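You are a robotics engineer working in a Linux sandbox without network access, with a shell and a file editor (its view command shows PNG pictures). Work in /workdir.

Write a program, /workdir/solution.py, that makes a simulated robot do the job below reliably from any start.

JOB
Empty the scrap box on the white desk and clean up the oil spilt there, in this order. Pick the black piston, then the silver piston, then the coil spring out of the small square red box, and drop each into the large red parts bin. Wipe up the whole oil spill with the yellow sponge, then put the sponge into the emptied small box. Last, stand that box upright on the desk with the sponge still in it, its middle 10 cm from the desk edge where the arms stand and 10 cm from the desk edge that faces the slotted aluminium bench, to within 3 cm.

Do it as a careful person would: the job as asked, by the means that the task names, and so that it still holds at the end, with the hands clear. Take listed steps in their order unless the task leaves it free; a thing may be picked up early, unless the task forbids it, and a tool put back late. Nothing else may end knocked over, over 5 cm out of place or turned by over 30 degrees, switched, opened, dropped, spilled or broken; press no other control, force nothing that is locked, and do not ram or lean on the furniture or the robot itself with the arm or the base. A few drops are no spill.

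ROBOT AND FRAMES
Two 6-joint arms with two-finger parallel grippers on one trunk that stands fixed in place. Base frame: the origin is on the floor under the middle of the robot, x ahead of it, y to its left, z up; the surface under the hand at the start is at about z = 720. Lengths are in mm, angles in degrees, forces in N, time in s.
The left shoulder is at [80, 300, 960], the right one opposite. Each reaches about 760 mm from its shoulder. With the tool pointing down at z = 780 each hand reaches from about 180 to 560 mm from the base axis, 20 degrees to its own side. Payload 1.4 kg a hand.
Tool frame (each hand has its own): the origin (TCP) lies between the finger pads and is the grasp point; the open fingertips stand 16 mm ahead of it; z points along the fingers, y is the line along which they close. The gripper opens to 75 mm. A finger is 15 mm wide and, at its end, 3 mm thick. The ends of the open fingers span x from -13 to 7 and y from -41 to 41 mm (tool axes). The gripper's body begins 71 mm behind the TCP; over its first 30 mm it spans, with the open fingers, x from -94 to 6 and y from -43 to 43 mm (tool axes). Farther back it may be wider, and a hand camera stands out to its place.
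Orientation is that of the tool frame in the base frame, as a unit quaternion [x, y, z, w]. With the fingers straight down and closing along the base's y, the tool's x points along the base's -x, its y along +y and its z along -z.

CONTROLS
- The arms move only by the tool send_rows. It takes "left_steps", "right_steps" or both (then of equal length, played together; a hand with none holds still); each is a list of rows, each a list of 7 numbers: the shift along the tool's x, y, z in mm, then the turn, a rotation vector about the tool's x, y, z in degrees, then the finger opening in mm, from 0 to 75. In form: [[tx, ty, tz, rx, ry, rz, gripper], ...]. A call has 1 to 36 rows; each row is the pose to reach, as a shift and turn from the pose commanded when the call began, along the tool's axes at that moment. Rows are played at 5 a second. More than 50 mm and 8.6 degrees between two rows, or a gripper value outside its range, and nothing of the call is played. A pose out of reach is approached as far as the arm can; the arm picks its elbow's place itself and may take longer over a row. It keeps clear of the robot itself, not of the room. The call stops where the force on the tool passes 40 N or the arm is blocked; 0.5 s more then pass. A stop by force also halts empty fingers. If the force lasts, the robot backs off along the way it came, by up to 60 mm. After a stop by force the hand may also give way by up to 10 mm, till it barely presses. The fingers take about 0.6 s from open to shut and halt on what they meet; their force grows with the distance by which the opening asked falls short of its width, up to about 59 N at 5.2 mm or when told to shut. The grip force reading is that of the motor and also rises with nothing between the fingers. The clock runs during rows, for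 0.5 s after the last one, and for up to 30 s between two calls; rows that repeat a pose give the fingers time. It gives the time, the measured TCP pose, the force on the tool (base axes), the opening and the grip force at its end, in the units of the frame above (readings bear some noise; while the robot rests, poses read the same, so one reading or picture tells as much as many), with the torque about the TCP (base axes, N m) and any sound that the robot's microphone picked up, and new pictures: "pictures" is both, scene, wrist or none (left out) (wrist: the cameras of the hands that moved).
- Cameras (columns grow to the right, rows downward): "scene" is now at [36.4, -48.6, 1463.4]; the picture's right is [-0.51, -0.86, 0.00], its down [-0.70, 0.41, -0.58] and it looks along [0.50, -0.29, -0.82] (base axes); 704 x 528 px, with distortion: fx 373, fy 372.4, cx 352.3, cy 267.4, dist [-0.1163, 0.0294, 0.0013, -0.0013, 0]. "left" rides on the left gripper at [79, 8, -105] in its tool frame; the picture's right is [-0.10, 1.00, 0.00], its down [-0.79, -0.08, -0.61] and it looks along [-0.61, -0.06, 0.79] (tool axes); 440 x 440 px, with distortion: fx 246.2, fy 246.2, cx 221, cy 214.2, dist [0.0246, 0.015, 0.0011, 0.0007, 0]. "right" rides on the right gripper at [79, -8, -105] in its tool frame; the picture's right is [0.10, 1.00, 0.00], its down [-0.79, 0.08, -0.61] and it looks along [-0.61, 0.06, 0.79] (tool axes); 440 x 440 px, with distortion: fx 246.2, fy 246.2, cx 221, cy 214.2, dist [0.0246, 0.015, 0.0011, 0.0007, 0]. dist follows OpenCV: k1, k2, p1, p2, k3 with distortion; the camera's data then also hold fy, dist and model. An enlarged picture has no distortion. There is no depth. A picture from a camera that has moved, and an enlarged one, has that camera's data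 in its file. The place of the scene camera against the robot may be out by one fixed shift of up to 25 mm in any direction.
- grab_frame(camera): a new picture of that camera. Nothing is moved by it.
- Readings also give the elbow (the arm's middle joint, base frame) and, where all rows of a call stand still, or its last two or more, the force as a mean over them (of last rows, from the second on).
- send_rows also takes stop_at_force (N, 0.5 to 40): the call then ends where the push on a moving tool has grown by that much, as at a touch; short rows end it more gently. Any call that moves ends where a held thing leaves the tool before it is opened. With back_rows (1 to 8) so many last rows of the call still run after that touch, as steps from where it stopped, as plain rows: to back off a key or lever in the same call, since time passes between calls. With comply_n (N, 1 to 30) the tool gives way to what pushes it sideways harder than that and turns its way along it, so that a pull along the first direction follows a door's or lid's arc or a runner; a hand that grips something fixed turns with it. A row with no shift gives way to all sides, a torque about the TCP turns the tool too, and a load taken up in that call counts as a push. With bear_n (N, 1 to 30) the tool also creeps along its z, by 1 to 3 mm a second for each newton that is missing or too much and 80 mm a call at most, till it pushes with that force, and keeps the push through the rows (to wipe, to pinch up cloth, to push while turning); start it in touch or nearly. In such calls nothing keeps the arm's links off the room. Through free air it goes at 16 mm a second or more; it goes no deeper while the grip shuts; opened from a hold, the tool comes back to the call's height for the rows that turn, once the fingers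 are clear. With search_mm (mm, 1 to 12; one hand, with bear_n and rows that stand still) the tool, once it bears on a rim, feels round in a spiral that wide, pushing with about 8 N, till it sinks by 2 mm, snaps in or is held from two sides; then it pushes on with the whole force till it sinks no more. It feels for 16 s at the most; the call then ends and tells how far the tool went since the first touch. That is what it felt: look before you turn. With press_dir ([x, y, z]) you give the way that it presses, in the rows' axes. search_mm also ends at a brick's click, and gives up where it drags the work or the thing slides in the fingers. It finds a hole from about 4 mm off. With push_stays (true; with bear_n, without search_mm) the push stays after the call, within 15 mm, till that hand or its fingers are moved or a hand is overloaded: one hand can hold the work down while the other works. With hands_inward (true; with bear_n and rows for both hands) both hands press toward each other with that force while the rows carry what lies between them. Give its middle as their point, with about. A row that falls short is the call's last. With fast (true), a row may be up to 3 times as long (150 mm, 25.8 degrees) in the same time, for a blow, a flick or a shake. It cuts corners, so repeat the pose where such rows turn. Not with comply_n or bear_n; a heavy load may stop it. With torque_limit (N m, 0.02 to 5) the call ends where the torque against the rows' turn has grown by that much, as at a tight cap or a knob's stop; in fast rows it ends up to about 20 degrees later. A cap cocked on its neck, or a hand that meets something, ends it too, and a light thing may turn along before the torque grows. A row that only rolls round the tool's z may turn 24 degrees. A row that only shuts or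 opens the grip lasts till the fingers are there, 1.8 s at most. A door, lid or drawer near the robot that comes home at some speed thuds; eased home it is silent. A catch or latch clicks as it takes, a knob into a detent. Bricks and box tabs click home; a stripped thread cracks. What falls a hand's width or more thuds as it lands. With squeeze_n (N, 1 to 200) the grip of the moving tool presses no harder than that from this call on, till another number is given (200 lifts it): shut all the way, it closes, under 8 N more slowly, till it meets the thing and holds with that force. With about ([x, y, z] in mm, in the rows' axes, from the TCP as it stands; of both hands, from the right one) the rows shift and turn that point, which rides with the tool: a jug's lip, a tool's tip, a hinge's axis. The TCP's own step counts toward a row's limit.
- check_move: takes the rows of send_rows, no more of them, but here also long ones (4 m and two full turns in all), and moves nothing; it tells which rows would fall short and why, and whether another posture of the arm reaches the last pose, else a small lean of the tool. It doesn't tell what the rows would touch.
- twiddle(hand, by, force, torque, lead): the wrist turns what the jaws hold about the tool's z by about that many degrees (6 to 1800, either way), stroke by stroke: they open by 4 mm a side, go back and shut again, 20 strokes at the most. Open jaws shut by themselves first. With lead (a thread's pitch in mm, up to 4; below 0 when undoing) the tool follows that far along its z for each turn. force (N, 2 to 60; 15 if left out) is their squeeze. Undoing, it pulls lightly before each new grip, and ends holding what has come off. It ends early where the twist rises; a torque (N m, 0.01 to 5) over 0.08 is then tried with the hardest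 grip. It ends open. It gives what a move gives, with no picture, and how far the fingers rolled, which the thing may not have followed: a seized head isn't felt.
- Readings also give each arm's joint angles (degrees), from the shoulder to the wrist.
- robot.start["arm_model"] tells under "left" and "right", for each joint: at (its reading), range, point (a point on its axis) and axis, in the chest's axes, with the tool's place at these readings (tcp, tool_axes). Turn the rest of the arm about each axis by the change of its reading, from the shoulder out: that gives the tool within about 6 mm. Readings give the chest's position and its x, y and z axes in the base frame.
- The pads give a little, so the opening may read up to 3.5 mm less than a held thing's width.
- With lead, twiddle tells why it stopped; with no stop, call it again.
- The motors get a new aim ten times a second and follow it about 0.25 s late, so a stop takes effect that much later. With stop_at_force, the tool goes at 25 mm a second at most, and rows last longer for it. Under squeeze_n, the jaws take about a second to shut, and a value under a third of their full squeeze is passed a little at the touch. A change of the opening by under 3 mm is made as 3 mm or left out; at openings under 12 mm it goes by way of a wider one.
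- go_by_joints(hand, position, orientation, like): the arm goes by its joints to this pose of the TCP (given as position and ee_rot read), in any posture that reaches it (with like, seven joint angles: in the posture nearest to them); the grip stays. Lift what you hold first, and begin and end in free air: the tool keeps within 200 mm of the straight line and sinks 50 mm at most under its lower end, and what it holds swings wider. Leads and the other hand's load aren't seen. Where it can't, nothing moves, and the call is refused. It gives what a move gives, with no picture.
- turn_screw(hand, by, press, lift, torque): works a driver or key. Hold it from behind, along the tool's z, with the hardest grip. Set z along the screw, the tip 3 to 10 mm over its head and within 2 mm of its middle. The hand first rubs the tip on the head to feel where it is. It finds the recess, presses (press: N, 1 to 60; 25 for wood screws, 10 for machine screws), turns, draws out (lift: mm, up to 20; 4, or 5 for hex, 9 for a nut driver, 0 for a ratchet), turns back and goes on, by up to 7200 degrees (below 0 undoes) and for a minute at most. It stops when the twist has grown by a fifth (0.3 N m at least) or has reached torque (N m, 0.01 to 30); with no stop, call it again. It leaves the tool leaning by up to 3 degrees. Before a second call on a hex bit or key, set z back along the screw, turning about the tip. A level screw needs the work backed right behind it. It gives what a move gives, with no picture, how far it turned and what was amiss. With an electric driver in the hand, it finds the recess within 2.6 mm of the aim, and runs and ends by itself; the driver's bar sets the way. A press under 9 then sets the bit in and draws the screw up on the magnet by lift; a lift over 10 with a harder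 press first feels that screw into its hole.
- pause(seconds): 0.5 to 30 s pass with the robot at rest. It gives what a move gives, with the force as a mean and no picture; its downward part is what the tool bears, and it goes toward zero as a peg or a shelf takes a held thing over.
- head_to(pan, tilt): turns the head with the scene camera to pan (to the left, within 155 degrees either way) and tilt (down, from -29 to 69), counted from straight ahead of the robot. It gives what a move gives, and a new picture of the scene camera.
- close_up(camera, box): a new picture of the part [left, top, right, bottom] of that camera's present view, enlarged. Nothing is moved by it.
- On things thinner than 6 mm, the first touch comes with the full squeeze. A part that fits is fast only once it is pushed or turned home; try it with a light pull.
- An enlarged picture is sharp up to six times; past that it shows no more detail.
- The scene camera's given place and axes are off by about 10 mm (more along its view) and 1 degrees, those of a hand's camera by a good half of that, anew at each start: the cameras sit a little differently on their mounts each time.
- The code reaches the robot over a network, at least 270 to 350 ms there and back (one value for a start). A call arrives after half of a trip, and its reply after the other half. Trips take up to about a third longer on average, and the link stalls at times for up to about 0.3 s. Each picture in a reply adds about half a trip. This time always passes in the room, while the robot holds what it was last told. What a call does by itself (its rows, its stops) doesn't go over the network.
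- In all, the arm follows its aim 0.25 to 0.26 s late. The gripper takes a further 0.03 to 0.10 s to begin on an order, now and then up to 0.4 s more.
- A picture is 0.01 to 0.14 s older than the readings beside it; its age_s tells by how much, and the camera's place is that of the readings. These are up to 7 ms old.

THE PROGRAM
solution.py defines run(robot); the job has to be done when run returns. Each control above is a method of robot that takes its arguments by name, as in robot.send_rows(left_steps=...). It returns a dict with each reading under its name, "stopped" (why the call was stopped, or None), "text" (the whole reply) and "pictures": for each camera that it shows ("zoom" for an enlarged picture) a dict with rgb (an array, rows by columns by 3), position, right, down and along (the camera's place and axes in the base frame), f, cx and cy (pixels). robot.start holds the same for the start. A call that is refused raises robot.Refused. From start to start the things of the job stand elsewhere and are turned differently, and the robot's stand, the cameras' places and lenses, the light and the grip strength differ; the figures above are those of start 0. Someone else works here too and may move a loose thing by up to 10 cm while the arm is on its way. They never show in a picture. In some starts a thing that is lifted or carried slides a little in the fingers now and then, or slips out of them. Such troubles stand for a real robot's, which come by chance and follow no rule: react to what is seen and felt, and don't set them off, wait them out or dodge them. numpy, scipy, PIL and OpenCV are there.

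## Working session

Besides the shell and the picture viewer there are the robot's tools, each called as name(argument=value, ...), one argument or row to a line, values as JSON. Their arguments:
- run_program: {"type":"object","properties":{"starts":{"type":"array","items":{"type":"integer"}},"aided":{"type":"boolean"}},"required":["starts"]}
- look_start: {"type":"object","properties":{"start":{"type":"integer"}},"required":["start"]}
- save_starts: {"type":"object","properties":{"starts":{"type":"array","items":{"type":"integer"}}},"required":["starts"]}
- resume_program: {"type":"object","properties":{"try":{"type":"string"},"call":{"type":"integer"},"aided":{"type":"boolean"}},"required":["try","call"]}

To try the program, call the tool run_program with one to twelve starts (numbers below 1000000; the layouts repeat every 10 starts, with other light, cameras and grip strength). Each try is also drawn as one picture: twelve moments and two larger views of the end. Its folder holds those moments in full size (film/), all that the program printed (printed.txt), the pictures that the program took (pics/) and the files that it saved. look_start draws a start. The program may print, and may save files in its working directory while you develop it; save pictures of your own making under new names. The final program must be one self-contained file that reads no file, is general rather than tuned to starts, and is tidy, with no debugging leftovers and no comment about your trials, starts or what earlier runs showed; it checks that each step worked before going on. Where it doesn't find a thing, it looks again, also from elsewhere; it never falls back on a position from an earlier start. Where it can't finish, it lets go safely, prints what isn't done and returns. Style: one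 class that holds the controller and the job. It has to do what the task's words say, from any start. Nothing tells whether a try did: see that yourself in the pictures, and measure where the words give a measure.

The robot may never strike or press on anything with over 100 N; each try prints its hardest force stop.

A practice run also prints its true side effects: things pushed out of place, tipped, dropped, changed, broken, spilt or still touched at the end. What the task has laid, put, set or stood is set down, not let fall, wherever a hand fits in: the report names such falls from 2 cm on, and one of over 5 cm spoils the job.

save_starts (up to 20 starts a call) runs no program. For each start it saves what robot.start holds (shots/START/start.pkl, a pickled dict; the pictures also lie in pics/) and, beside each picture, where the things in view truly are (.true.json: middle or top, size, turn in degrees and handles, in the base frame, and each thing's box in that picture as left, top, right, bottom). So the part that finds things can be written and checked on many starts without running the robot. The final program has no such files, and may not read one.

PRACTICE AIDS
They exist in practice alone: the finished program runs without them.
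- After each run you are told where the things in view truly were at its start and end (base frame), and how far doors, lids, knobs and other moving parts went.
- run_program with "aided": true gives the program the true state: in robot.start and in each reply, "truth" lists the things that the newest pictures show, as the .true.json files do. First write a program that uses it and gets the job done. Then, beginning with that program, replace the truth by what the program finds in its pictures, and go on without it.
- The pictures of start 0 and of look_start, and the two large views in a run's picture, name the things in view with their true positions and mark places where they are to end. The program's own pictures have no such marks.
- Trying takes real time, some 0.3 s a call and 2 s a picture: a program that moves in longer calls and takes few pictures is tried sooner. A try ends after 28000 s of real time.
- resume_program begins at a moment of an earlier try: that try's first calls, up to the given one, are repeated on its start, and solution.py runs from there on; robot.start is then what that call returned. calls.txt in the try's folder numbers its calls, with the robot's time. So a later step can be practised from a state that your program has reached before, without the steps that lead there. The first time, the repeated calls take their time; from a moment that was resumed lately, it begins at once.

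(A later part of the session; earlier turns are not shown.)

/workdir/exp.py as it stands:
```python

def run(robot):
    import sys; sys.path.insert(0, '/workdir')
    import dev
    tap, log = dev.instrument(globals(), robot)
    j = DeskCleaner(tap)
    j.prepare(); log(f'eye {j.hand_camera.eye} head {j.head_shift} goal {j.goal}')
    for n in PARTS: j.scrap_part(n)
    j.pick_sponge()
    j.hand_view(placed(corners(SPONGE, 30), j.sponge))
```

```bash
cd /workdir; grep -v -e '^  #.*close_up' -e 'fit_block' runs/005_start0/log.txt | grep -v -e '^  #[0-9]* send_rows.* $' | cut -c1-190 | sed -n '1,75p;130,200p'
```

```text
   TRUTH large piston [ 439. -233.  735.    0.    0.] 163.0 
   TRUTH parts bin [ 630. -118.  784.   93.    1.] 93.0 
   TRUTH small piston [ 398. -255.  735.    0.    0.] 163.0 
   TRUTH coil spring [ 429. -265.  732.    0.    0.] 163.0 
   TRUTH sponge [ 320. -170.  731.    0.    0.]  [[289.0, -192.0, 732.0], [353.0, -189.0, 732.0], [351.0, -148.0, 732.0], [287.0, -151.0, 732.0]]
   TRUTH reject box [ 419. -244.  740.  163.    0.] 163.0 
 move to [ 300. -420.  960.  -25.   15.    0.] err [ 0.   0.1  0.6  0.3 -0.  -0.1] True
  #2 head_to[0] t=4.2 p=[300.0, -419.9, 960.5] F=[3.1, -0.9, 0.8] w=74.9/0.1 
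survey() -> <view>
find_goal(<view>) -> [347.2 -56.6]
 move to [307.2 -66.6 820.   21.7   0.    0. ] err [-0.   0.4  0.3 -0.   0.   0. ] True
fingertip_pixel(<view>, [ 6.  38.6 15.5]) -> [437.5 218.6]
fingertip_pixel(<view>, [  6.  -38.6  15.5]) -> [117.4 225. ]
 move to [ 307.2 -126.6  820.    17.5    0.     0. ] err [ 0.3  0.1 -0.8  0.1 -0.4 -0.1] True
fingertip_pixel(<view>, [ 6.  38.6 15.5]) -> [358.3 247.9]
fingertip_pixel(<view>, [  6.  -38.6  15.5]) -> [117.3 225.3]
calibrate_hand_camera() -> None
refine_box -> ([ 412.4 -234.4  704.2], <(3, 3)>, 0.72)
locate_box(<view>) -> ([ 412.4 -234.4  704.2], <(3, 3)>)
 move to [ 445.4 -223.3  801.5    9.6    0.     0. ] err [-0.3 -1.1 -0.3  0.2  0.1 -0.4] True
look_at([ 421.8 -239.   685.6  -16.1], 58, 0) -> None
refine_box -> ([ 424.7 -242.8  716. ], <(3, 3)>, 0.69)
locate_box(<view>) -> ([ 424.7 -242.8  716. ], <(3, 3)>)
see_box True [ 421.3 -242.6  720.   -14.9] rise 3.2 slant [0.2 2.2 0. ]
look_into_box() -> <view>
 move to [ 300. -420.  960.  -25.   15.    0.] err [-0.2 -0.2 -1.1 -0.1 -0.  -0.2] True
refine_box -> ([ 412.6 -234.5  703.9], <(3, 3)>, 0.91)
locate_box(<view>) -> ([ 412.6 -234.5  703.9], <(3, 3)>)
align_head_camera() -> None
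survey() -> <view>
find_goal(<view>) -> [360.4 -63.1]
prepare() -> None
eye [  83.8  -11.6 -103.5] head [ 8.9 -8.1 15.9] goal [360.4 -63.1]
 move to [ 451.9 -230.4  831.5    8.4    0.     0. ] err [-1.5 -0.7  0.1 -0.3 -0.   0.1] True
look_at([ 428.  -245.6  706.8  -16.2], 58, 0) -> None
refine_box -> ([ 421.7 -241.9  720.4], <(3, 3)>, 0.79)
locate_box(<view>) -> ([ 421.7 -241.9  720.4], <(3, 3)>)
see_box True [ 421.1 -241.3  720.   -14.9] rise 2.7 slant [0.5 2.5 0. ]
look_into_box(0) -> <view>
match_part -> (black piston, False, [ 441.1 -229.8  724.     0. ], 0.93, 0.82)
match_part -> (silver piston, False, [ 400.1 -253.3  724.     0. ], 0.97, 0.90)
match_part -> (coil spring, False, [ 432.6 -262.3  724.     0. ], 0.87, 0.96)
parts_in_box(<view>) -> {black piston: (black piston, False, [ 441.1 -229.8  724.     0. ], 0.93, 0.82), silver piston: (silver piston, False, [ 400.1 -253.3  724.     0. ], 0.97, 0.90), coi
plan_pinch((black piston, False, [ 441.1 -229.8  724.     0. ], 0.93, 0.82), dict_values([namespace(name='silver piston', lying=False, pl) -> ([ 434.1 -229.2  749.5   -4.5   32.     0. ], 14
 move to [ 434.1 -229.2  792.    -4.5   32.     0. ] err [-1.6 -0.8  0.3 -0.1 -0.4  0.1] True
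 move to [ 434.1 -229.2  792.    -4.5   32.     0. ] err [-1.   0.1 -0.5 -0.  -0.1  0.3] True
 move to [ 434.1 -229.2  792.    -4.5   32.     0. ] err [-0.3 -0.3 -0.1 -0.1  0.2 -0.2] True
refine_box -> ([ 424.  -241.1  726.2], <(3, 3)>, 0.67)
locate_box(<view>) -> ([ 424.  -241.1  726.2], <(3, 3)>)
see_box True [ 423.2 -240.8  720.   -15.6] rise -3.5 slant [0.8 3.2 0. ]
 move to [ 436.2 -228.9  792.    -5.3   32.     0. ] err [ 0.3  0.2 -0.1 -0.1  0.   0. ] True
 move to [ 436.2 -228.9  765.5   -5.3   32.     0. ] err [ 1.  -0.6  1.6 -0.2  0.5  0.1] True
 move to [ 436.2 -228.9  765.5   -5.3   32.     0. ] err [-0.   0.8 -0.4  0.1  0.2  0.1] True
 move to [ 436.2 -228.9  765.5   -5.3   32.     0. ] err [-0.3 -1.9 -0.1  0.   0.  -0.4] True
 move to [ 436.2 -228.9  765.5   -5.3   32.     0. ] err [ 1.1  1.2  1.  -0.2  0.   0.1] True
refine_box -> ([ 423.1 -240.7  720.5], <(3, 3)>, 0.60)
locate_box(<view>) -> ([ 423.1 -240.7  720.5], <(3, 3)>)
see_box True [ 423.1 -240.7  720.   -15.7] rise -4.0 slant [0.7 3.2 0. ]
 move to [ 436.2 -228.8  765.5   -5.3   32.     0. ] err [-1.4 -1.2 -0.8 -0.1  0.  -0.1] True
 move to [ 436.2 -228.8  765.5   -5.3   32.     0. ] err [-1.9  0.7 -1.3  0.1 -0.3  0.1] True
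 move to [ 436.2 -228.8  765.5   -5.3   32.     0. ] err [ 0.6 -1.3  0.2 -0.1  0.  -0.1] True
 move to [ 436.2 -228.8  765.5   -5.3   32.     0. ] err [ 0.2  0.8 -0.1  0.1  0.2  0.1] True
home_in([ 434.1 -229.2  749.5   -4.5   32.     0. ], [ 421.1 -241.3  720.   -14.9], fn, (42.47, 16)) -> [ 436.2 -228.8  749.5   -5.3   32.     0. ]
 move to [ 436.2 -228.8  749.5   -5.3   32.     0. ] err [-1.4 -1.6 -0.4 -0.1 -0.2 -0.1] True
 move to [ 436.2 -228.8  749.5   -5.3   32.     0. ] err [0.6 1.4 0.8 0.  0.3 0.3] True
 move to [ 436.2 -228.8  749.5   -5.3   32.     0. ] err [ 0.7 -0.6 -0.2 -0.1  0.  -0.1] True
   TRUTH large piston [ 437. -232.  791.    0.    1.] 163.0 
 move to [ 436.2 -228.8  807.    -5.3   32.     0. ] err [-0.7  0.3 -0.4  0.1  0.3  0.2] True
pick_part(black piston, 0) -> True
plan_drop() -> [ 607.4 -120.5  807.    17.4   25.     0. ]
   TRUTH large piston [ 595. -130.  870.    0.   10.] -175.0 
 move to [ 607.4 -120.5  900.    17.4   25.     0. ] err [ 0.9 -1.8  3.4 -0.6  0.4  0.1] True
   TRUTH large piston [ 597. -129.  873.    0.   10.] -175.0 
bin_stays() -> True
   TRUTH large piston [ 614. -124.  802.    0.    6.] -175.0 
 move to [ 607.4 -120.5  900.    17.4   25.     0. ] err [ 3.5  0.8  7.5 -0.3  0.9  0. ] True
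bin_stays() -> True
   TRUTH small piston [ 610. -124.  786.    0.   25.] -164.0 
 move to [ 607.4 -120.5  807.    17.4   25.     0. ] err [-1.2  1.4 -0.4  0.5 -0.   0. ] True
over_bin() -> True
over_bin() -> True
   TRUTH small piston [ 596. -126.  736.    0.    1.] 170.0 
 move to [ 605.5 -119.2  900.    18.    24.7   -0.1] err [0.4 0.1 4.7 0.  0.7 0. ] True
drop_into_bin() -> True
scrap_part(silver piston) -> None
 move to [ 449.4 -241.2  801.5  -21.     0.     0. ] err [-0.8  1.2  1.1 -0.  -0.1  0. ] True
look_at([ 421.1 -242.8  720.   -14.7], 58, 0) -> None
refine_box -> ([ 419.4 -245.5  721.4], <(3, 3)>, 0.79)
locate_box(<view>) -> ([ 419.4 -245.5  721.4], <(3, 3)>)
see_box True [ 421.1 -244.3  720.   -15.3] rise 3.1 slant [0.7 2.4 0. ]
look_into_box(0) -> <view>
match_part -> (coil spring, False, [ 427.6 -235.3  724.     0. ], 0.84, 0.80)
parts_in_box(<view>) -> {coil spring: (coil spring, False, [ 427.6 -235.3  724.     0. ], 0.84, 0.80)}
plan_pinch((coil spring, False, [ 427.6 -235.3  724.     0. ], 0.84, 0.80), dict_values([])) -> ([ 427.9 -232.3  745.7  -95.     8.     0. ], 25.00)
 move to [ 427.9 -232.3  792.   -95.     8.     0. ] err [-4.2  0.3 -1.   0.2  0.1 -0.6] True
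 move to [ 427.9 -232.3  792.   -95.     8.     0. ] err [-1.8 -0.4 -0.7 -0.4  0.2 -0.3] True
 move to [ 427.9 -232.3  792.   -95.     8.     0. ] err [ 2.2  0.2  0.2 -0.1 -0.4  0.5] True
 move to [ 427.9 -232.3  792.   -95.     8.     0. ] err [ 0.7  1.3  0.2 -0.  -0.3  0.1] True
 move to [ 427.9 -232.3  792.   -95.     8.     0. ] err [-3.8 -1.9 -1.2 -0.1  0.4 -0.7] True
settle([ 427.9 -232.3  792.   -95.     8.     0. ]) -> False
home_in([ 427.9 -232.3  745.7  -95.     8.     0. ], [ 421.1 -244.3  720.   -15.3], fn, (46.32, 16)) -> None
 move to [ 424.1 -234.2  820.8  -95.1    8.4   -0.7] err [-3.4  0.4 -1.2  0.   0.  -0.7] True
pick_part(coil spring, 0) -> False
 move to [ 449.4 -242.8  801.5  -21.2    0.     0. ] err [ 0.3  1.1  1.5 -0.1  0.1  0.2] True
look_at([ 421.1 -244.3  720.   -15.3], 58, 0) -> None
refine_box -> ([ 420.8 -242.4  720. ], <(3, 3)>, 0.78)
locate_box(<view>) -> ([ 420.8 -242.4  720. ], <(3, 3)>)
see_box True [ 420.7 -242.6  720.   -14.9] rise 3.1 slant [0.6 2.5 0. ]
look_into_box(0) -> <view>
match_part -> (coil spring, False, [ 427.2 -233.6  724.     0. ], 0.85, 0.84)
parts_in_box(<view>) -> {coil spring: (coil spring, False, [ 427.2 -233.6  724.     0. ], 0.85, 0.84)}
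plan_pinch((coil spring, False, [ 427.2 -233.6  724.     0. ], 0.85, 0.84), dict_values([])) -> ([ 427.4 -230.6  745.7  -94.7    8.     0. ], 25.00)
 move to [ 427.4 -230.6  792.   -94.7    8.     0. ] err [-2.3  1.1 -0.4  0.1  0.1 -0.4] True
 move to [ 427.4 -230.6  792.   -94.7    8.     0. ] err [-0.6 -0.1 -0.2 -0.  -0.1 -0. ] True
refine_box -> ([ 419.  -244.2  721.8], <(3, 3)>, 0.57)
locate_box(<view>) -> ([ 419.  -244.2  721.8], <(3, 3)>)
see_box True [ 418.4 -242.8  720.   -14.7] rise 1.5 slant [1.7 3.  0. ]
 move to [ 425.1 -230.8  792.   -94.5    8.     0. ] err [-2.1  0.9 -1.  -0.2 -0.1 -0.4] True
 move to [ 425.1 -230.8  792.   -94.5    8.     0. ] err [ 0.  -0.5  0.3 -0.2  0.2  0.2] True
 move to [ 425.1 -230.8  761.7  -94.5    8.     0. ] err [-2.6 -0.4  0.9  0.  -0.  -0. ] True
 move to [ 425.1 -230.8  761.7  -94.5    8.     0. ] err [-5.2 -0.5 -3.3 -0.   0.3 -0.9] True
 move to [ 425.1 -230.8  761.7  -94.5    8.     0. ] err [ 1.5  0.4  1.3  0.  -0.   0.3] True
 move to [ 425.1 -230.8  761.7  -94.5    8.     0. ] err [-3.  -0.6 -2.5 -0.1 -0.1 -0.3] True
settle([ 425.1 -230.8  761.7  -94.5    8.     0. ]) -> False
home_in([ 427.4 -230.6  745.7  -94.7    8.     0. ], [ 420.7 -242.6  720.   -14.9], fn, (46.32, 16)) -> None
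 move to [ 422.1 -231.4  789.2  -94.7    7.9   -0.3] err [-0.9 -0.3  0.   0.1  0.  -0.3] True
pick_part(coil spring, 0) -> False
 move to [ 409.5 -215.9  801.5   84.1    0.     0. ] err [-1.7  0.9 -0.5 -0.1  0.   0.1] True
look_at([ 418.4 -242.8  720.   -14.7], 58, 70) -> None
refine_box -> ([ 420.7 -233.   720.4], <(3, 3)>, 0.73)
locate_box(<view>) -> ([ 420.7 -233.   720.4], <(3, 3)>)
see_box True [ 421.5 -235.   720.   -15.1] rise 0.5 slant [ 0.3  2.5 -0. ]
look_into_box(70) -> <view>
match_part -> (coil spring, False, [ 427.5 -225.5  724.     0. ], 0.86, 0.90)
parts_in_box(<view>) -> {coil spring: (coil spring, False, [ 427.5 -225.5  724.     0. ], 0.86, 0.90)}
plan_pinch((coil spring, False, [ 427.5 -225.5  724.     0. ], 0.86, 0.90), dict_values([])) -> ([ 425.7 -231.   744.4   71.5   24.     0. ], 25.00)
 move to [ 425.7 -231.   792.    71.5   24.     0. ] err [-1.1  0.3 -0.  -0.1 -0.2 -0.1] True
 move to [ 425.7 -231.   792.    71.5   24.     0. ] err [-2.1 -0.  -0.8 -0.1  0.   0.3] True
 move to [ 425.7 -231.   792.    71.5   24.     0. ] err [ 2.2  0.9  2.2  0.2  0.  -0.2] True
 move to [ 425.7 -231.   792.    71.5   24.     0. ] err [-0.7  0.9 -0.2 -0.1  0.   0.3] True
 move to [ 425.7 -231.   792.    71.5   24.     0. ] err [-1.2 -0.1 -0.9 -0.1  0.  -0.1] True
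refine_box -> ([ 423.8 -237.9  721. ], <(3, 3)>, 0.62)
locate_box(<view>) -> ([ 423.8 -237.9  721. ], <(3, 3)>)
see_box True [ 423.2 -238.6  720.   -15.2] rise -0.6 slant [-0.2  3.  -0. ]
 move to [ 427.3 -234.7  792.    71.3   24.     0. ] err [-1.6 -0.   0.6 -0.2 -0.3 -0. ] True
 move to [ 427.3 -234.7  792.    71.3   24.     0. ] err [-0.1 -0.5  0.9  0.   0.3 -0. ] True
```

View /workdir/runs/005_start0/film.png

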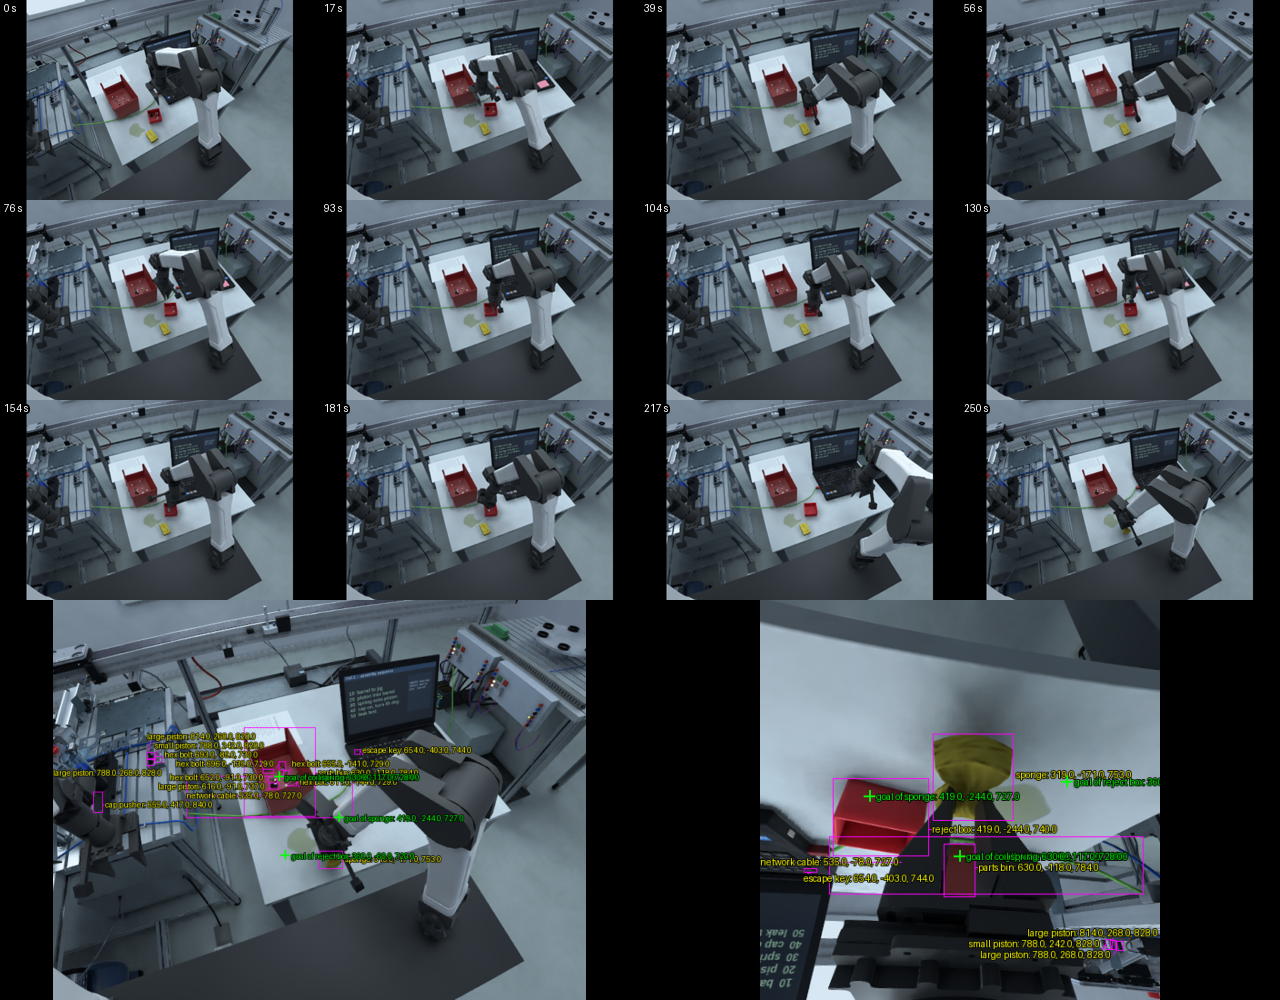

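```bash
cd /workdir && wc -l p1.py p2.py exp.py dev.py && cat p1.py
```

```text
  394 p1.py
  516 p2.py
   10 exp.py
   49 dev.py
  969 total
"""Empty the scrap box into the parts bin, wipe up the oil, pack the sponge into the box and stand it at the desk's corner.

The right arm does the work. The head camera tells where things are on the desk; the hand camera, calibrated on the
fingertips, guides the last centimetres. A hand pose is [x, y, z, yaw, pitch, lean] (all angles 0: fingers down,
closing along y); a thing's place is [x, y, z of its foot, yaw]. Lengths are in mm, angles in degrees.
"""
from itertools import product
from types import SimpleNamespace

import cv2
import numpy as np
from scipy import ndimage
from scipy.optimize import least_squares
from scipy.spatial.transform import Rotation

DESK = 720.0
BOX, BIN, SPONGE = (75, 75, 40), (150, 235, 125), (65, 42, 22)
BOX_FLOOR, BOX_WALL = 4.0, 2.8
# The parts as cylinders along their axis: (from, to, radius).
PARTS = {"black piston": ((0, 5, 10), (5, 22, 4)), "silver piston": ((0, 5, 8), (5, 22, 4)), "coil spring": ((0, 16, 7.5),)}
WORK_AREA = ((180, 980), (-560, 170))                       # the right arm's side of the room, in x and y
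HEAD = dict(pan=-20, tilt=57)
PARK = np.array([300, -420, 960, -25, 15, 0.0])             # out of the head camera's way
TIP = np.array([6.0, 1.15, 15.5])                           # the corner of a shut finger that the hand camera sees
PAD = np.array([-1.5, 0, 11.0])                             # where the fingers pinch a small thing
JOINT_LAG = np.array([0.16, 0.55, 0.32, 0.25, 0.22, 0.3])   # friction: how far each joint trails its command
UP = np.array([0, 0, 1.0, 0, 0, 0])


# ---------------------------------------------------------------- geometry

def turn(rotvec):
    return Rotation.from_rotvec(rotvec, degrees=True).as_matrix()


def rotvec_of(matrix):
    return Rotation.from_matrix(matrix).as_rotvec(degrees=True)


def wrap(angle, period=360):
    return (angle + period / 2) % period - period / 2


def length(v):
    return np.linalg.norm(v, axis=-1)


def unit(v):
    return v / (length(v)[..., None] + 1e-9)


def axes_of(pose):
    angles = np.stack([pose[..., 3], pose[..., 5], 180 - pose[..., 4]], -1)
    return Rotation.from_euler("ZXY", angles, degrees=True).as_matrix()


def pose_of(position, axes):
    yaw, lean, nod = Rotation.from_matrix(axes).as_euler("ZXY", degrees=True)
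    return np.r_[position, yaw, wrap(180 - nod), lean]


def poses_at(points, angles, in_tool):
    """The hand poses with these angles that bring a point of the tool to the given points."""
    poses = np.c_[np.zeros((len(angles), 3)), angles]
    poses[:, :3] = points - (axes_of(poses) @ np.asarray(in_tool, float)[..., None])[..., 0]
    return poses


def placed(points, place):
    return np.asarray(points) @ turn([0, 0, place[3]]).T + place[:3]


def local(points, place):
    return (np.asarray(points) - place[:3]) @ turn([0, 0, place[3]])


def corners(size, grow=0.0, radius=4.0):
    """Corner points of an upright block with rounded edges."""
    a = np.radians([0, 45, 90])
    quarter = np.array(size[:2]) / 2 + grow - radius + radius * np.c_[np.cos(a), np.sin(a)]
    return np.array([[x * i, y * j, z] for (x, y), i, j, z in product(quarter, (1, -1), (1, -1), (0, size[2]))])


def walls(size, step, heights, inset=0.0):
    """Points on the four walls of an upright block."""
    a, b = np.array(size[:2]) / 2 - inset
    ring = [(x, s * b) for x in np.linspace(-a, a, int(2 * a / step) + 2) for s in (1, -1)]
    ring += [(s * a, y) for y in np.linspace(-b, b, int(2 * b / step) + 2) for s in (1, -1)]
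    return np.array([(x, y, z) for x, y in ring for z in heights])


def part_rings(name, lying, count=2):
    """For each cylinder of a part, rings of points along it. A lying part points along x."""
    cylinders = PARTS[name]
    a = np.radians(np.arange(0, 360, 20))
    rings = np.array([[np.c_[r * np.cos(a), r * np.sin(a), np.full(len(a), z)] for z in np.linspace(z0, z1, count)]
                      for z0, z1, r in cylinders])
    if lying:
        (_, _, thick), (z0, z1, thin) = cylinders[0], cylinders[-1]
        rings = (rings - [0, 0, z1 / 2]) @ turn([0, 90 + np.degrees(np.arctan2(thick - thin, z1 - z0)), 0]).T
        rings[..., 2] -= rings[..., 2].min()
    return rings


def finger_back(h):
    """The tool x of a finger's slanted edge, h behind its tip."""
    return np.interp(h, [0, 30, 40, 50, 57], [-4, -38, -52, -78, -98])


def finger_thickness(h):
    return np.interp(h, [0, 23, 62], [2.3, 7.5, 29])


def in_tool_axes(points, poses):
    return (points - poses[:, None, :3]) @ axes_of(poses)


def finger_gap(points, poses, opening):
    """For each pose, how far the fingers stay from the points."""
    x, y, z = np.moveaxis(in_tool_axes(points, poses), -1, 0)
    h, out = 16 - z, abs(y) - np.reshape(opening, (-1, 1)) / 2
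    slant = np.maximum((finger_back(h) - x) * 0.6, -98 - x)
    return np.max([x - 6.5, slant, -out, (out - finger_thickness(h)) * 0.95, -h, h - 87], 0).min(1)


def body_gap(points, poses, load=None):
    """For each pose, how far the gripper's body, wrist, camera and load stay from the points and the desk."""
    blocks = [((-98, -45, -101), (7, 45, -71)), ((-85, -40, -260), (-5, 40, -101)),
              ((-10, -18, -135), (70, 2, -105)), ((62, -30, -145), (112, 14, -92))]
    ends = np.array([c for low, high in blocks for c in product(*zip(low, high))])
    gaps = [(axes_of(poses)[:, 2] @ ends.T).min(1) + poses[:, 2] - DESK]
    seen = in_tool_axes(points, poses)
    for low, high in blocks + ([] if load is None else [load]):
        gaps.append(np.maximum(low - seen, seen - high).max(-1).min(1))
    return np.min(gaps, 0)


# ---------------------------------------------------------------- pictures

def view_of(picture):
    axes = Rotation.from_matrix(np.array([picture[k] for k in ("right", "down", "along")]).T).as_matrix()
    return SimpleNamespace(rgb=cv2.GaussianBlur(picture["rgb"].astype(np.float32), (0, 0), 0.8), axes=axes, f=picture["f"],
                           eye=np.array(picture["position"], float), centre=np.array([picture["cx"], picture["cy"]]))


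def project(view, points):
    seen = (np.asarray(points) - view.eye) @ view.axes
    return view.centre + view.f * seen[..., :2] / np.maximum(seen[..., 2:], 10.0)


def rays(view, pixels):
    xy = (np.asarray(pixels, float) - view.centre) / view.f
    return np.concatenate([xy, np.ones_like(xy[..., :1])], -1) @ view.axes.T


def on_plane(view, pixels, z):
    way = rays(view, pixels)
    return view.eye + way * (z - view.eye[2]) / np.minimum(way[..., 2:], -1e-3)


def ground(view, z):
    """Where each pixel's ray meets the level z."""
    return on_plane(view, np.moveaxis(np.indices(view.rgb.shape[:2])[::-1], 0, -1), z)


def pixels_per_mm(view, point):
    return view.f / max((point[:3] - view.eye) @ view.axes[:, 2], 50.0)


def sample(image, pixels):
    """The picture's values at a grid of pixels; NaN outside it."""
    pixels = np.clip(pixels, -9, 9999).astype(np.float32)
    return cv2.remap(image.astype(np.float32), pixels, None, cv2.INTER_LINEAR, borderValue=(np.nan,) * 3)


def level_grid(middle, half, step):
    """A level square of points; x grows with the row, y with the column."""
    ticks = np.arange(-round(half / step), round(half / step) + 1) * step
    return np.stack(np.meshgrid(ticks, ticks, [0.0], indexing="ij"), -1)[:, :, 0] + middle[:3]


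def silhouette(view, points):
    mask = np.zeros(view.rgb.shape[:2], np.uint8)
    cv2.fillConvexPoly(mask, cv2.convexHull(project(view, points).round().astype(np.int32)), 1)
    return mask > 0


def white_balance(rgb):
    """The gains that make the bright, plain surfaces of a picture grey."""
    light = rgb.min(-1)
    low, high = np.percentile(light, [70, 90])
    grey = rgb[(light >= low) & (light <= high)].mean(0)
    return grey.mean() / grey


def redness(rgb):
    rest = rgb[..., 1:].max(-1)
    return (rgb[..., 0] - rest) / (rgb[..., 0] + rest + 10)


def yellowness(rgb):
    both = rgb[..., :2].min(-1)
    return (both - rgb[..., 2]) / (both + rgb[..., 2] + 10)


def is_red(rgb):
    return ndimage.binary_opening(redness(rgb) > 0.17)


def is_yellow(rgb):
    return ndimage.binary_opening((yellowness(rgb) > 0.3) & (rgb[..., 0] > 0.85 * rgb[..., 1]), iterations=2)


def largest(mask):
    labels, count = ndimage.label(mask)
    return labels == 1 + np.argmax(np.bincount(labels.ravel())[1:]) if count else mask


def outline_points(mask, shade):
    """Sub-pixel points of a mask's outline, where it borders on the bright desk."""
    points, light = [np.zeros((0, 2))], np.percentile(shade, 80)
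    steps = np.arange(-4, 4.1, 0.5)
    for contour in cv2.findContours(mask.astype(np.uint8), cv2.RETR_EXTERNAL, cv2.CHAIN_APPROX_NONE)[0]:
        if len(contour) < 40:
            continue
        line = ndimage.gaussian_filter1d(contour[:, 0].astype(float), 2, axis=0, mode="wrap")
        out = unit(np.roll(line, -3, 0) - np.roll(line, 3, 0))[::2, ::-1] * [-1, 1]
        across = sample(shade, line[::2, None] + steps[:, None] * out[:, None])
        inner, outer = across[:, :3].mean(1), across[:, -3:].mean(1)
        clear = np.isfinite(across).all(1) & (outer > inner + 10) & (outer > 0.45 * light)
        inside = ((outer[clear, None] - across[clear]) / (outer - inner)[clear, None]).clip(0, 1)
        points.append(line[::2][clear] + out[clear] * (inside.sum(1) * 0.5 - 4.25)[:, None])
    return np.concatenate(points)


def outside_by(shape, pixels):
    """How far each pixel lies outside the convex hull of the shape's pixels."""
    hull = shape[cv2.convexHull(shape.astype(np.float32), returnPoints=False)[:, 0]]
    out = unit(np.roll(hull, -1, 0) - hull)[:, ::-1] * [1, -1]
    return (pixels @ out.T - (hull * out).sum(1)).max(1)


def fit_block(view, mask, size, guess=None, rise=2.0):
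    """The place of a block on the desk whose outline fits the mask, or None. rise: how unsure the desk's height is."""
    edge = outline_points(mask, view.rgb[..., 2])
    if len(edge) < 25:
        return None
    shape = corners(size)
    middle = on_plane(view, np.argwhere(mask).mean(0)[::-1], DESK + size[2] / 2)
    slack = max(pixels_per_mm(view, middle) * size[0] / 100, 0.8)
    starts = [[*middle[:2], DESK, yaw] for yaw in range(0, 90 if size[0] == size[1] else 180, 30)]

    def misfit(place):
        return np.r_[outside_by(project(view, placed(shape, place)), edge) / slack, np.full(25, (place[2] - DESK) / rise / 5)]

    fits = [least_squares(misfit, start, loss="soft_l1", max_nfev=25).x for start in starts]
    fits += [] if guess is None else [guess]
    best = min((least_squares(misfit, fit, loss="cauchy", max_nfev=25) for fit in fits), key=lambda fit: fit.cost)
    filled = mask[silhouette(view, placed(shape, best.x))]
    if (abs(best.fun[:len(edge)]) < 2.5).mean() < 0.45 or filled.sum() < 0.25 * filled.size + 1:
        return None
    return best.x


def box_edges(eye):
    """Points on the small box's clearly seen edges, each with the edge's way and the way in which the red fades."""
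    rows, bead = [], BOX_WALL / 2
    for out in np.array([[1.0, 0, 0], [0, 1, 0], [-1, 0, 0], [0, -1, 0]]):
        along = np.cross([0, 0, 1], out)
        rim = out * (BOX[0] / 2 - bead) + [0, 0, BOX[2] - bead]
        side = unit(np.cross(along, eye - rim))
        wall_seen = eye @ out - BOX[0] / 2 > 0.15 * length(eye)
        lines = [(rim - bead * side, -out), (out * BOX[0] / 2 + [0, 0, 0.3] if wall_seen else rim + bead * side, out)]
        rows += [(point + s * along, along, fade) for point, fade in lines for s in np.linspace(-30, 30, 16)]
    return np.array(rows).transpose(1, 0, 2)


def refine_box(view, place):
    """Snap the box's edges to the picture: its foot's middle, its axes, and the share of the edges that was found."""
    red = view.rgb[..., 0] - view.rgb[..., 1]
    scale, upright = pixels_per_mm(view, place), turn([0, 0, place[3]])
    fit = np.r_[place[:3], 0, 0, 0]

    def pixels(points, fit):
        return project(view, points @ (turn(fit[3:]) @ upright).T + fit[:3])

    def miss(fit):
        return ((pixels(points, fit) - found) * normal).sum(1) / scale

    def cost(fit):
        off = miss(fit)
        return np.r_[weight * np.sign(off) * np.sqrt(np.log1p((off / 0.4) ** 2)), fit[3:5] / 1.5, (fit[2] - DESK) / 10]

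    for reach in (3.0, 2.0, 1.2, 1.2):
        points, along, fade = box_edges((view.eye - fit[:3]) @ turn(fit[3:]) @ upright)
        at = pixels(points, fit)
        normal = unit(pixels(points + along, fit) - at)[:, ::-1] * [1, -1]
        normal *= np.sign(((pixels(points + fade, fit) - at) * normal).sum(1))[:, None]
        steps = np.arange(-reach * scale - 2, reach * scale + 2, 0.25)
        line = at[:, None] + steps[:, None] * normal[:, None]
        fall = np.nan_to_num(sample(red, line - normal[:, None]) - sample(red, line + normal[:, None]))
        peak, height = fall.argmax(1), fall.max(1)
        weight = (height / (0.4 * np.percentile(height, 85) + 1)).clip(0, 1) * (peak > 0) * (peak < len(steps) - 1)
        found = at + steps[peak, None] * normal
        fit = least_squares(cost, fit).x
    return fit[:3], turn(fit[3:]) @ upright, ((abs(miss(fit)) < 0.6) & (weight > 0.3)).mean()


def find_desk_edge(view, inside, heading):
    """The first long, straight step down in brightness from a point on the desk: (outward normal, offset) or None."""
    grey = np.maximum(redness(view.rgb), yellowness(view.rgb)) < 0.04
    shade = np.where(grey, np.log(view.rgb.mean(-1) + 5), np.nan)
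    out, along, angles = np.arange(0, 600.0), np.arange(-90, 90.0, 3), heading + np.arange(-15, 15.1, 0.5)
    steps = []
    for angle in angles:
        grid = placed(np.stack(np.meshgrid(out, along, [0.0], indexing="ij"), -1)[:, :, 0], [*inside[:2], DESK, angle])
        strip = sample(shade, project(view, grid))
        steps.append(np.percentile(np.nan_to_num(strip[:-4] - strip[4:]), 25, axis=1))
    steps = np.array(steps)
    strong = np.flatnonzero(steps.max(0) > 0.04)
    if not len(strong):
        return None
    near = steps[:, strong[0]:strong[0] + 12]
    i, j = np.unravel_index(near.argmax(), near.shape)
    normal = turn([0, 0, angles[i]])[:2, 0]
    return normal, normal @ inside[:2] + out[strong[0] + j] + 2


def without_details(image, size):
    """The picture without its bright details that are under this many pixels wide."""
    shape = cv2.MORPH_ELLIPSE if size < 25 else cv2.MORPH_RECT
    return cv2.morphologyEx(image.astype(np.float32), cv2.MORPH_OPEN, cv2.getStructuringElement(shape, (int(size) | 1,) * 2))


def against_red(view, name, visible, scale):
    """How much each pixel looks like the part, and not like the inside of the red box."""
    red, green = view.rgb[..., 0], view.rgb[..., 1]
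    level = np.percentile(red[visible], 75)
    if name == "black piston":
        return (2 - (red - green) / (0.11 * level)).clip(0, 1) * (red < 0.55 * level)
    green = np.where(visible, green, 255)
    if name == "silver piston":
        pale = without_details(green, 1.8 * scale) - without_details(green, 24 * scale)
        return (2 * pale / level - 0.2).clip(0, 1)
    return (3.5 * (green - without_details(green, 3 * scale)) / level - 0.1).clip(0, 1)


def part_template(view, name, lying, place, half, step):
    """How a part looks from the camera, drawn on the level on which it stands."""
    side = 2 * round(half / step) + 1
    canvas = np.zeros((side, side), np.float32)

    def drawn(points):
        flat = on_plane(view, project(view, placed(points.reshape(-1, 3), place)), place[2]) - place[:3]
        return ((flat[:, 1::-1] / step + side // 2) * 16).round().astype(np.int32)

    if name == "coil spring":
        rings = part_rings(name, lying, 11)[0]
        for i, ring in enumerate(rings * 0.93 + rings.mean((0, 1)) * 0.07):
            cv2.polylines(canvas, [drawn(ring)], True, 1.0 if lying or i > 8 else 0.6, 1, shift=4)
    else:
        mirrors = name == "silver piston" and not lying     # its upright sides take the colour of the ground
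        for rings in part_rings(name, lying):
            cv2.fillConvexPoly(canvas, cv2.convexHull(drawn(rings)), 0.35 if mirrors else 1.0, shift=4)
            cv2.fillConvexPoly(canvas, cv2.convexHull(drawn(rings[-1])), 1.0, shift=4)
    return cv2.GaussianBlur(canvas, (0, 0), 0.5 / step)


def match_part(view, name, stands_out, visible, middle, reach):
    """The part's best match within reach of the middle, in a picture of what stands out from the ground."""
    step, half = 0.5, 36
    grid = level_grid(middle, reach + half, step)
    at = project(view, grid)
    seen = (sample(visible, at) > 0.99).astype(np.float32)
    image = cv2.GaussianBlur(np.nan_to_num(sample(stands_out, at)), (0, 0), 0.8) * seen
    margin = round(half / step)
    grid = grid[margin:-margin, margin:-margin]

    def match(lying, place):
        template = part_template(view, name, lying, place, half, step)
        window = ndimage.binary_fill_holes(ndimage.binary_dilation(template > 0.1, iterations=6)).astype(np.float32)
        both, own, power = (cv2.matchTemplate(a, b, cv2.TM_CCORR)
                            for a, b in ((image, template), (seen, template ** 2), (image ** 2, window)))
        whole = (template ** 2).sum()
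        score = both / np.sqrt(np.maximum(own, 0.6 * whole) * (power + 0.01 * whole))
        i, j = np.unravel_index(score.argmax(), score.shape)
        return SimpleNamespace(name=name, lying=lying, place=np.r_[grid[i, j], place[3]], score=score[i, j],
                               strength=both[i, j] / max(own[i, j], 0.6 * whole))

    upright = match(False, match(False, np.r_[middle[:3], 0]).place)
    yaws = range(0, 180 if name == "coil spring" else 360, 20)
    lying = max((match(True, np.r_[middle[:3], yaw]) for yaw in yaws), key=lambda part: part.score)
    lying = max((match(True, lying.place + [0, 0, 0, d]) for d in (-10, -5, 0, 5, 10)), key=lambda part: part.score)
    return lying if lying.score > upright.score + 0.03 else upright
```

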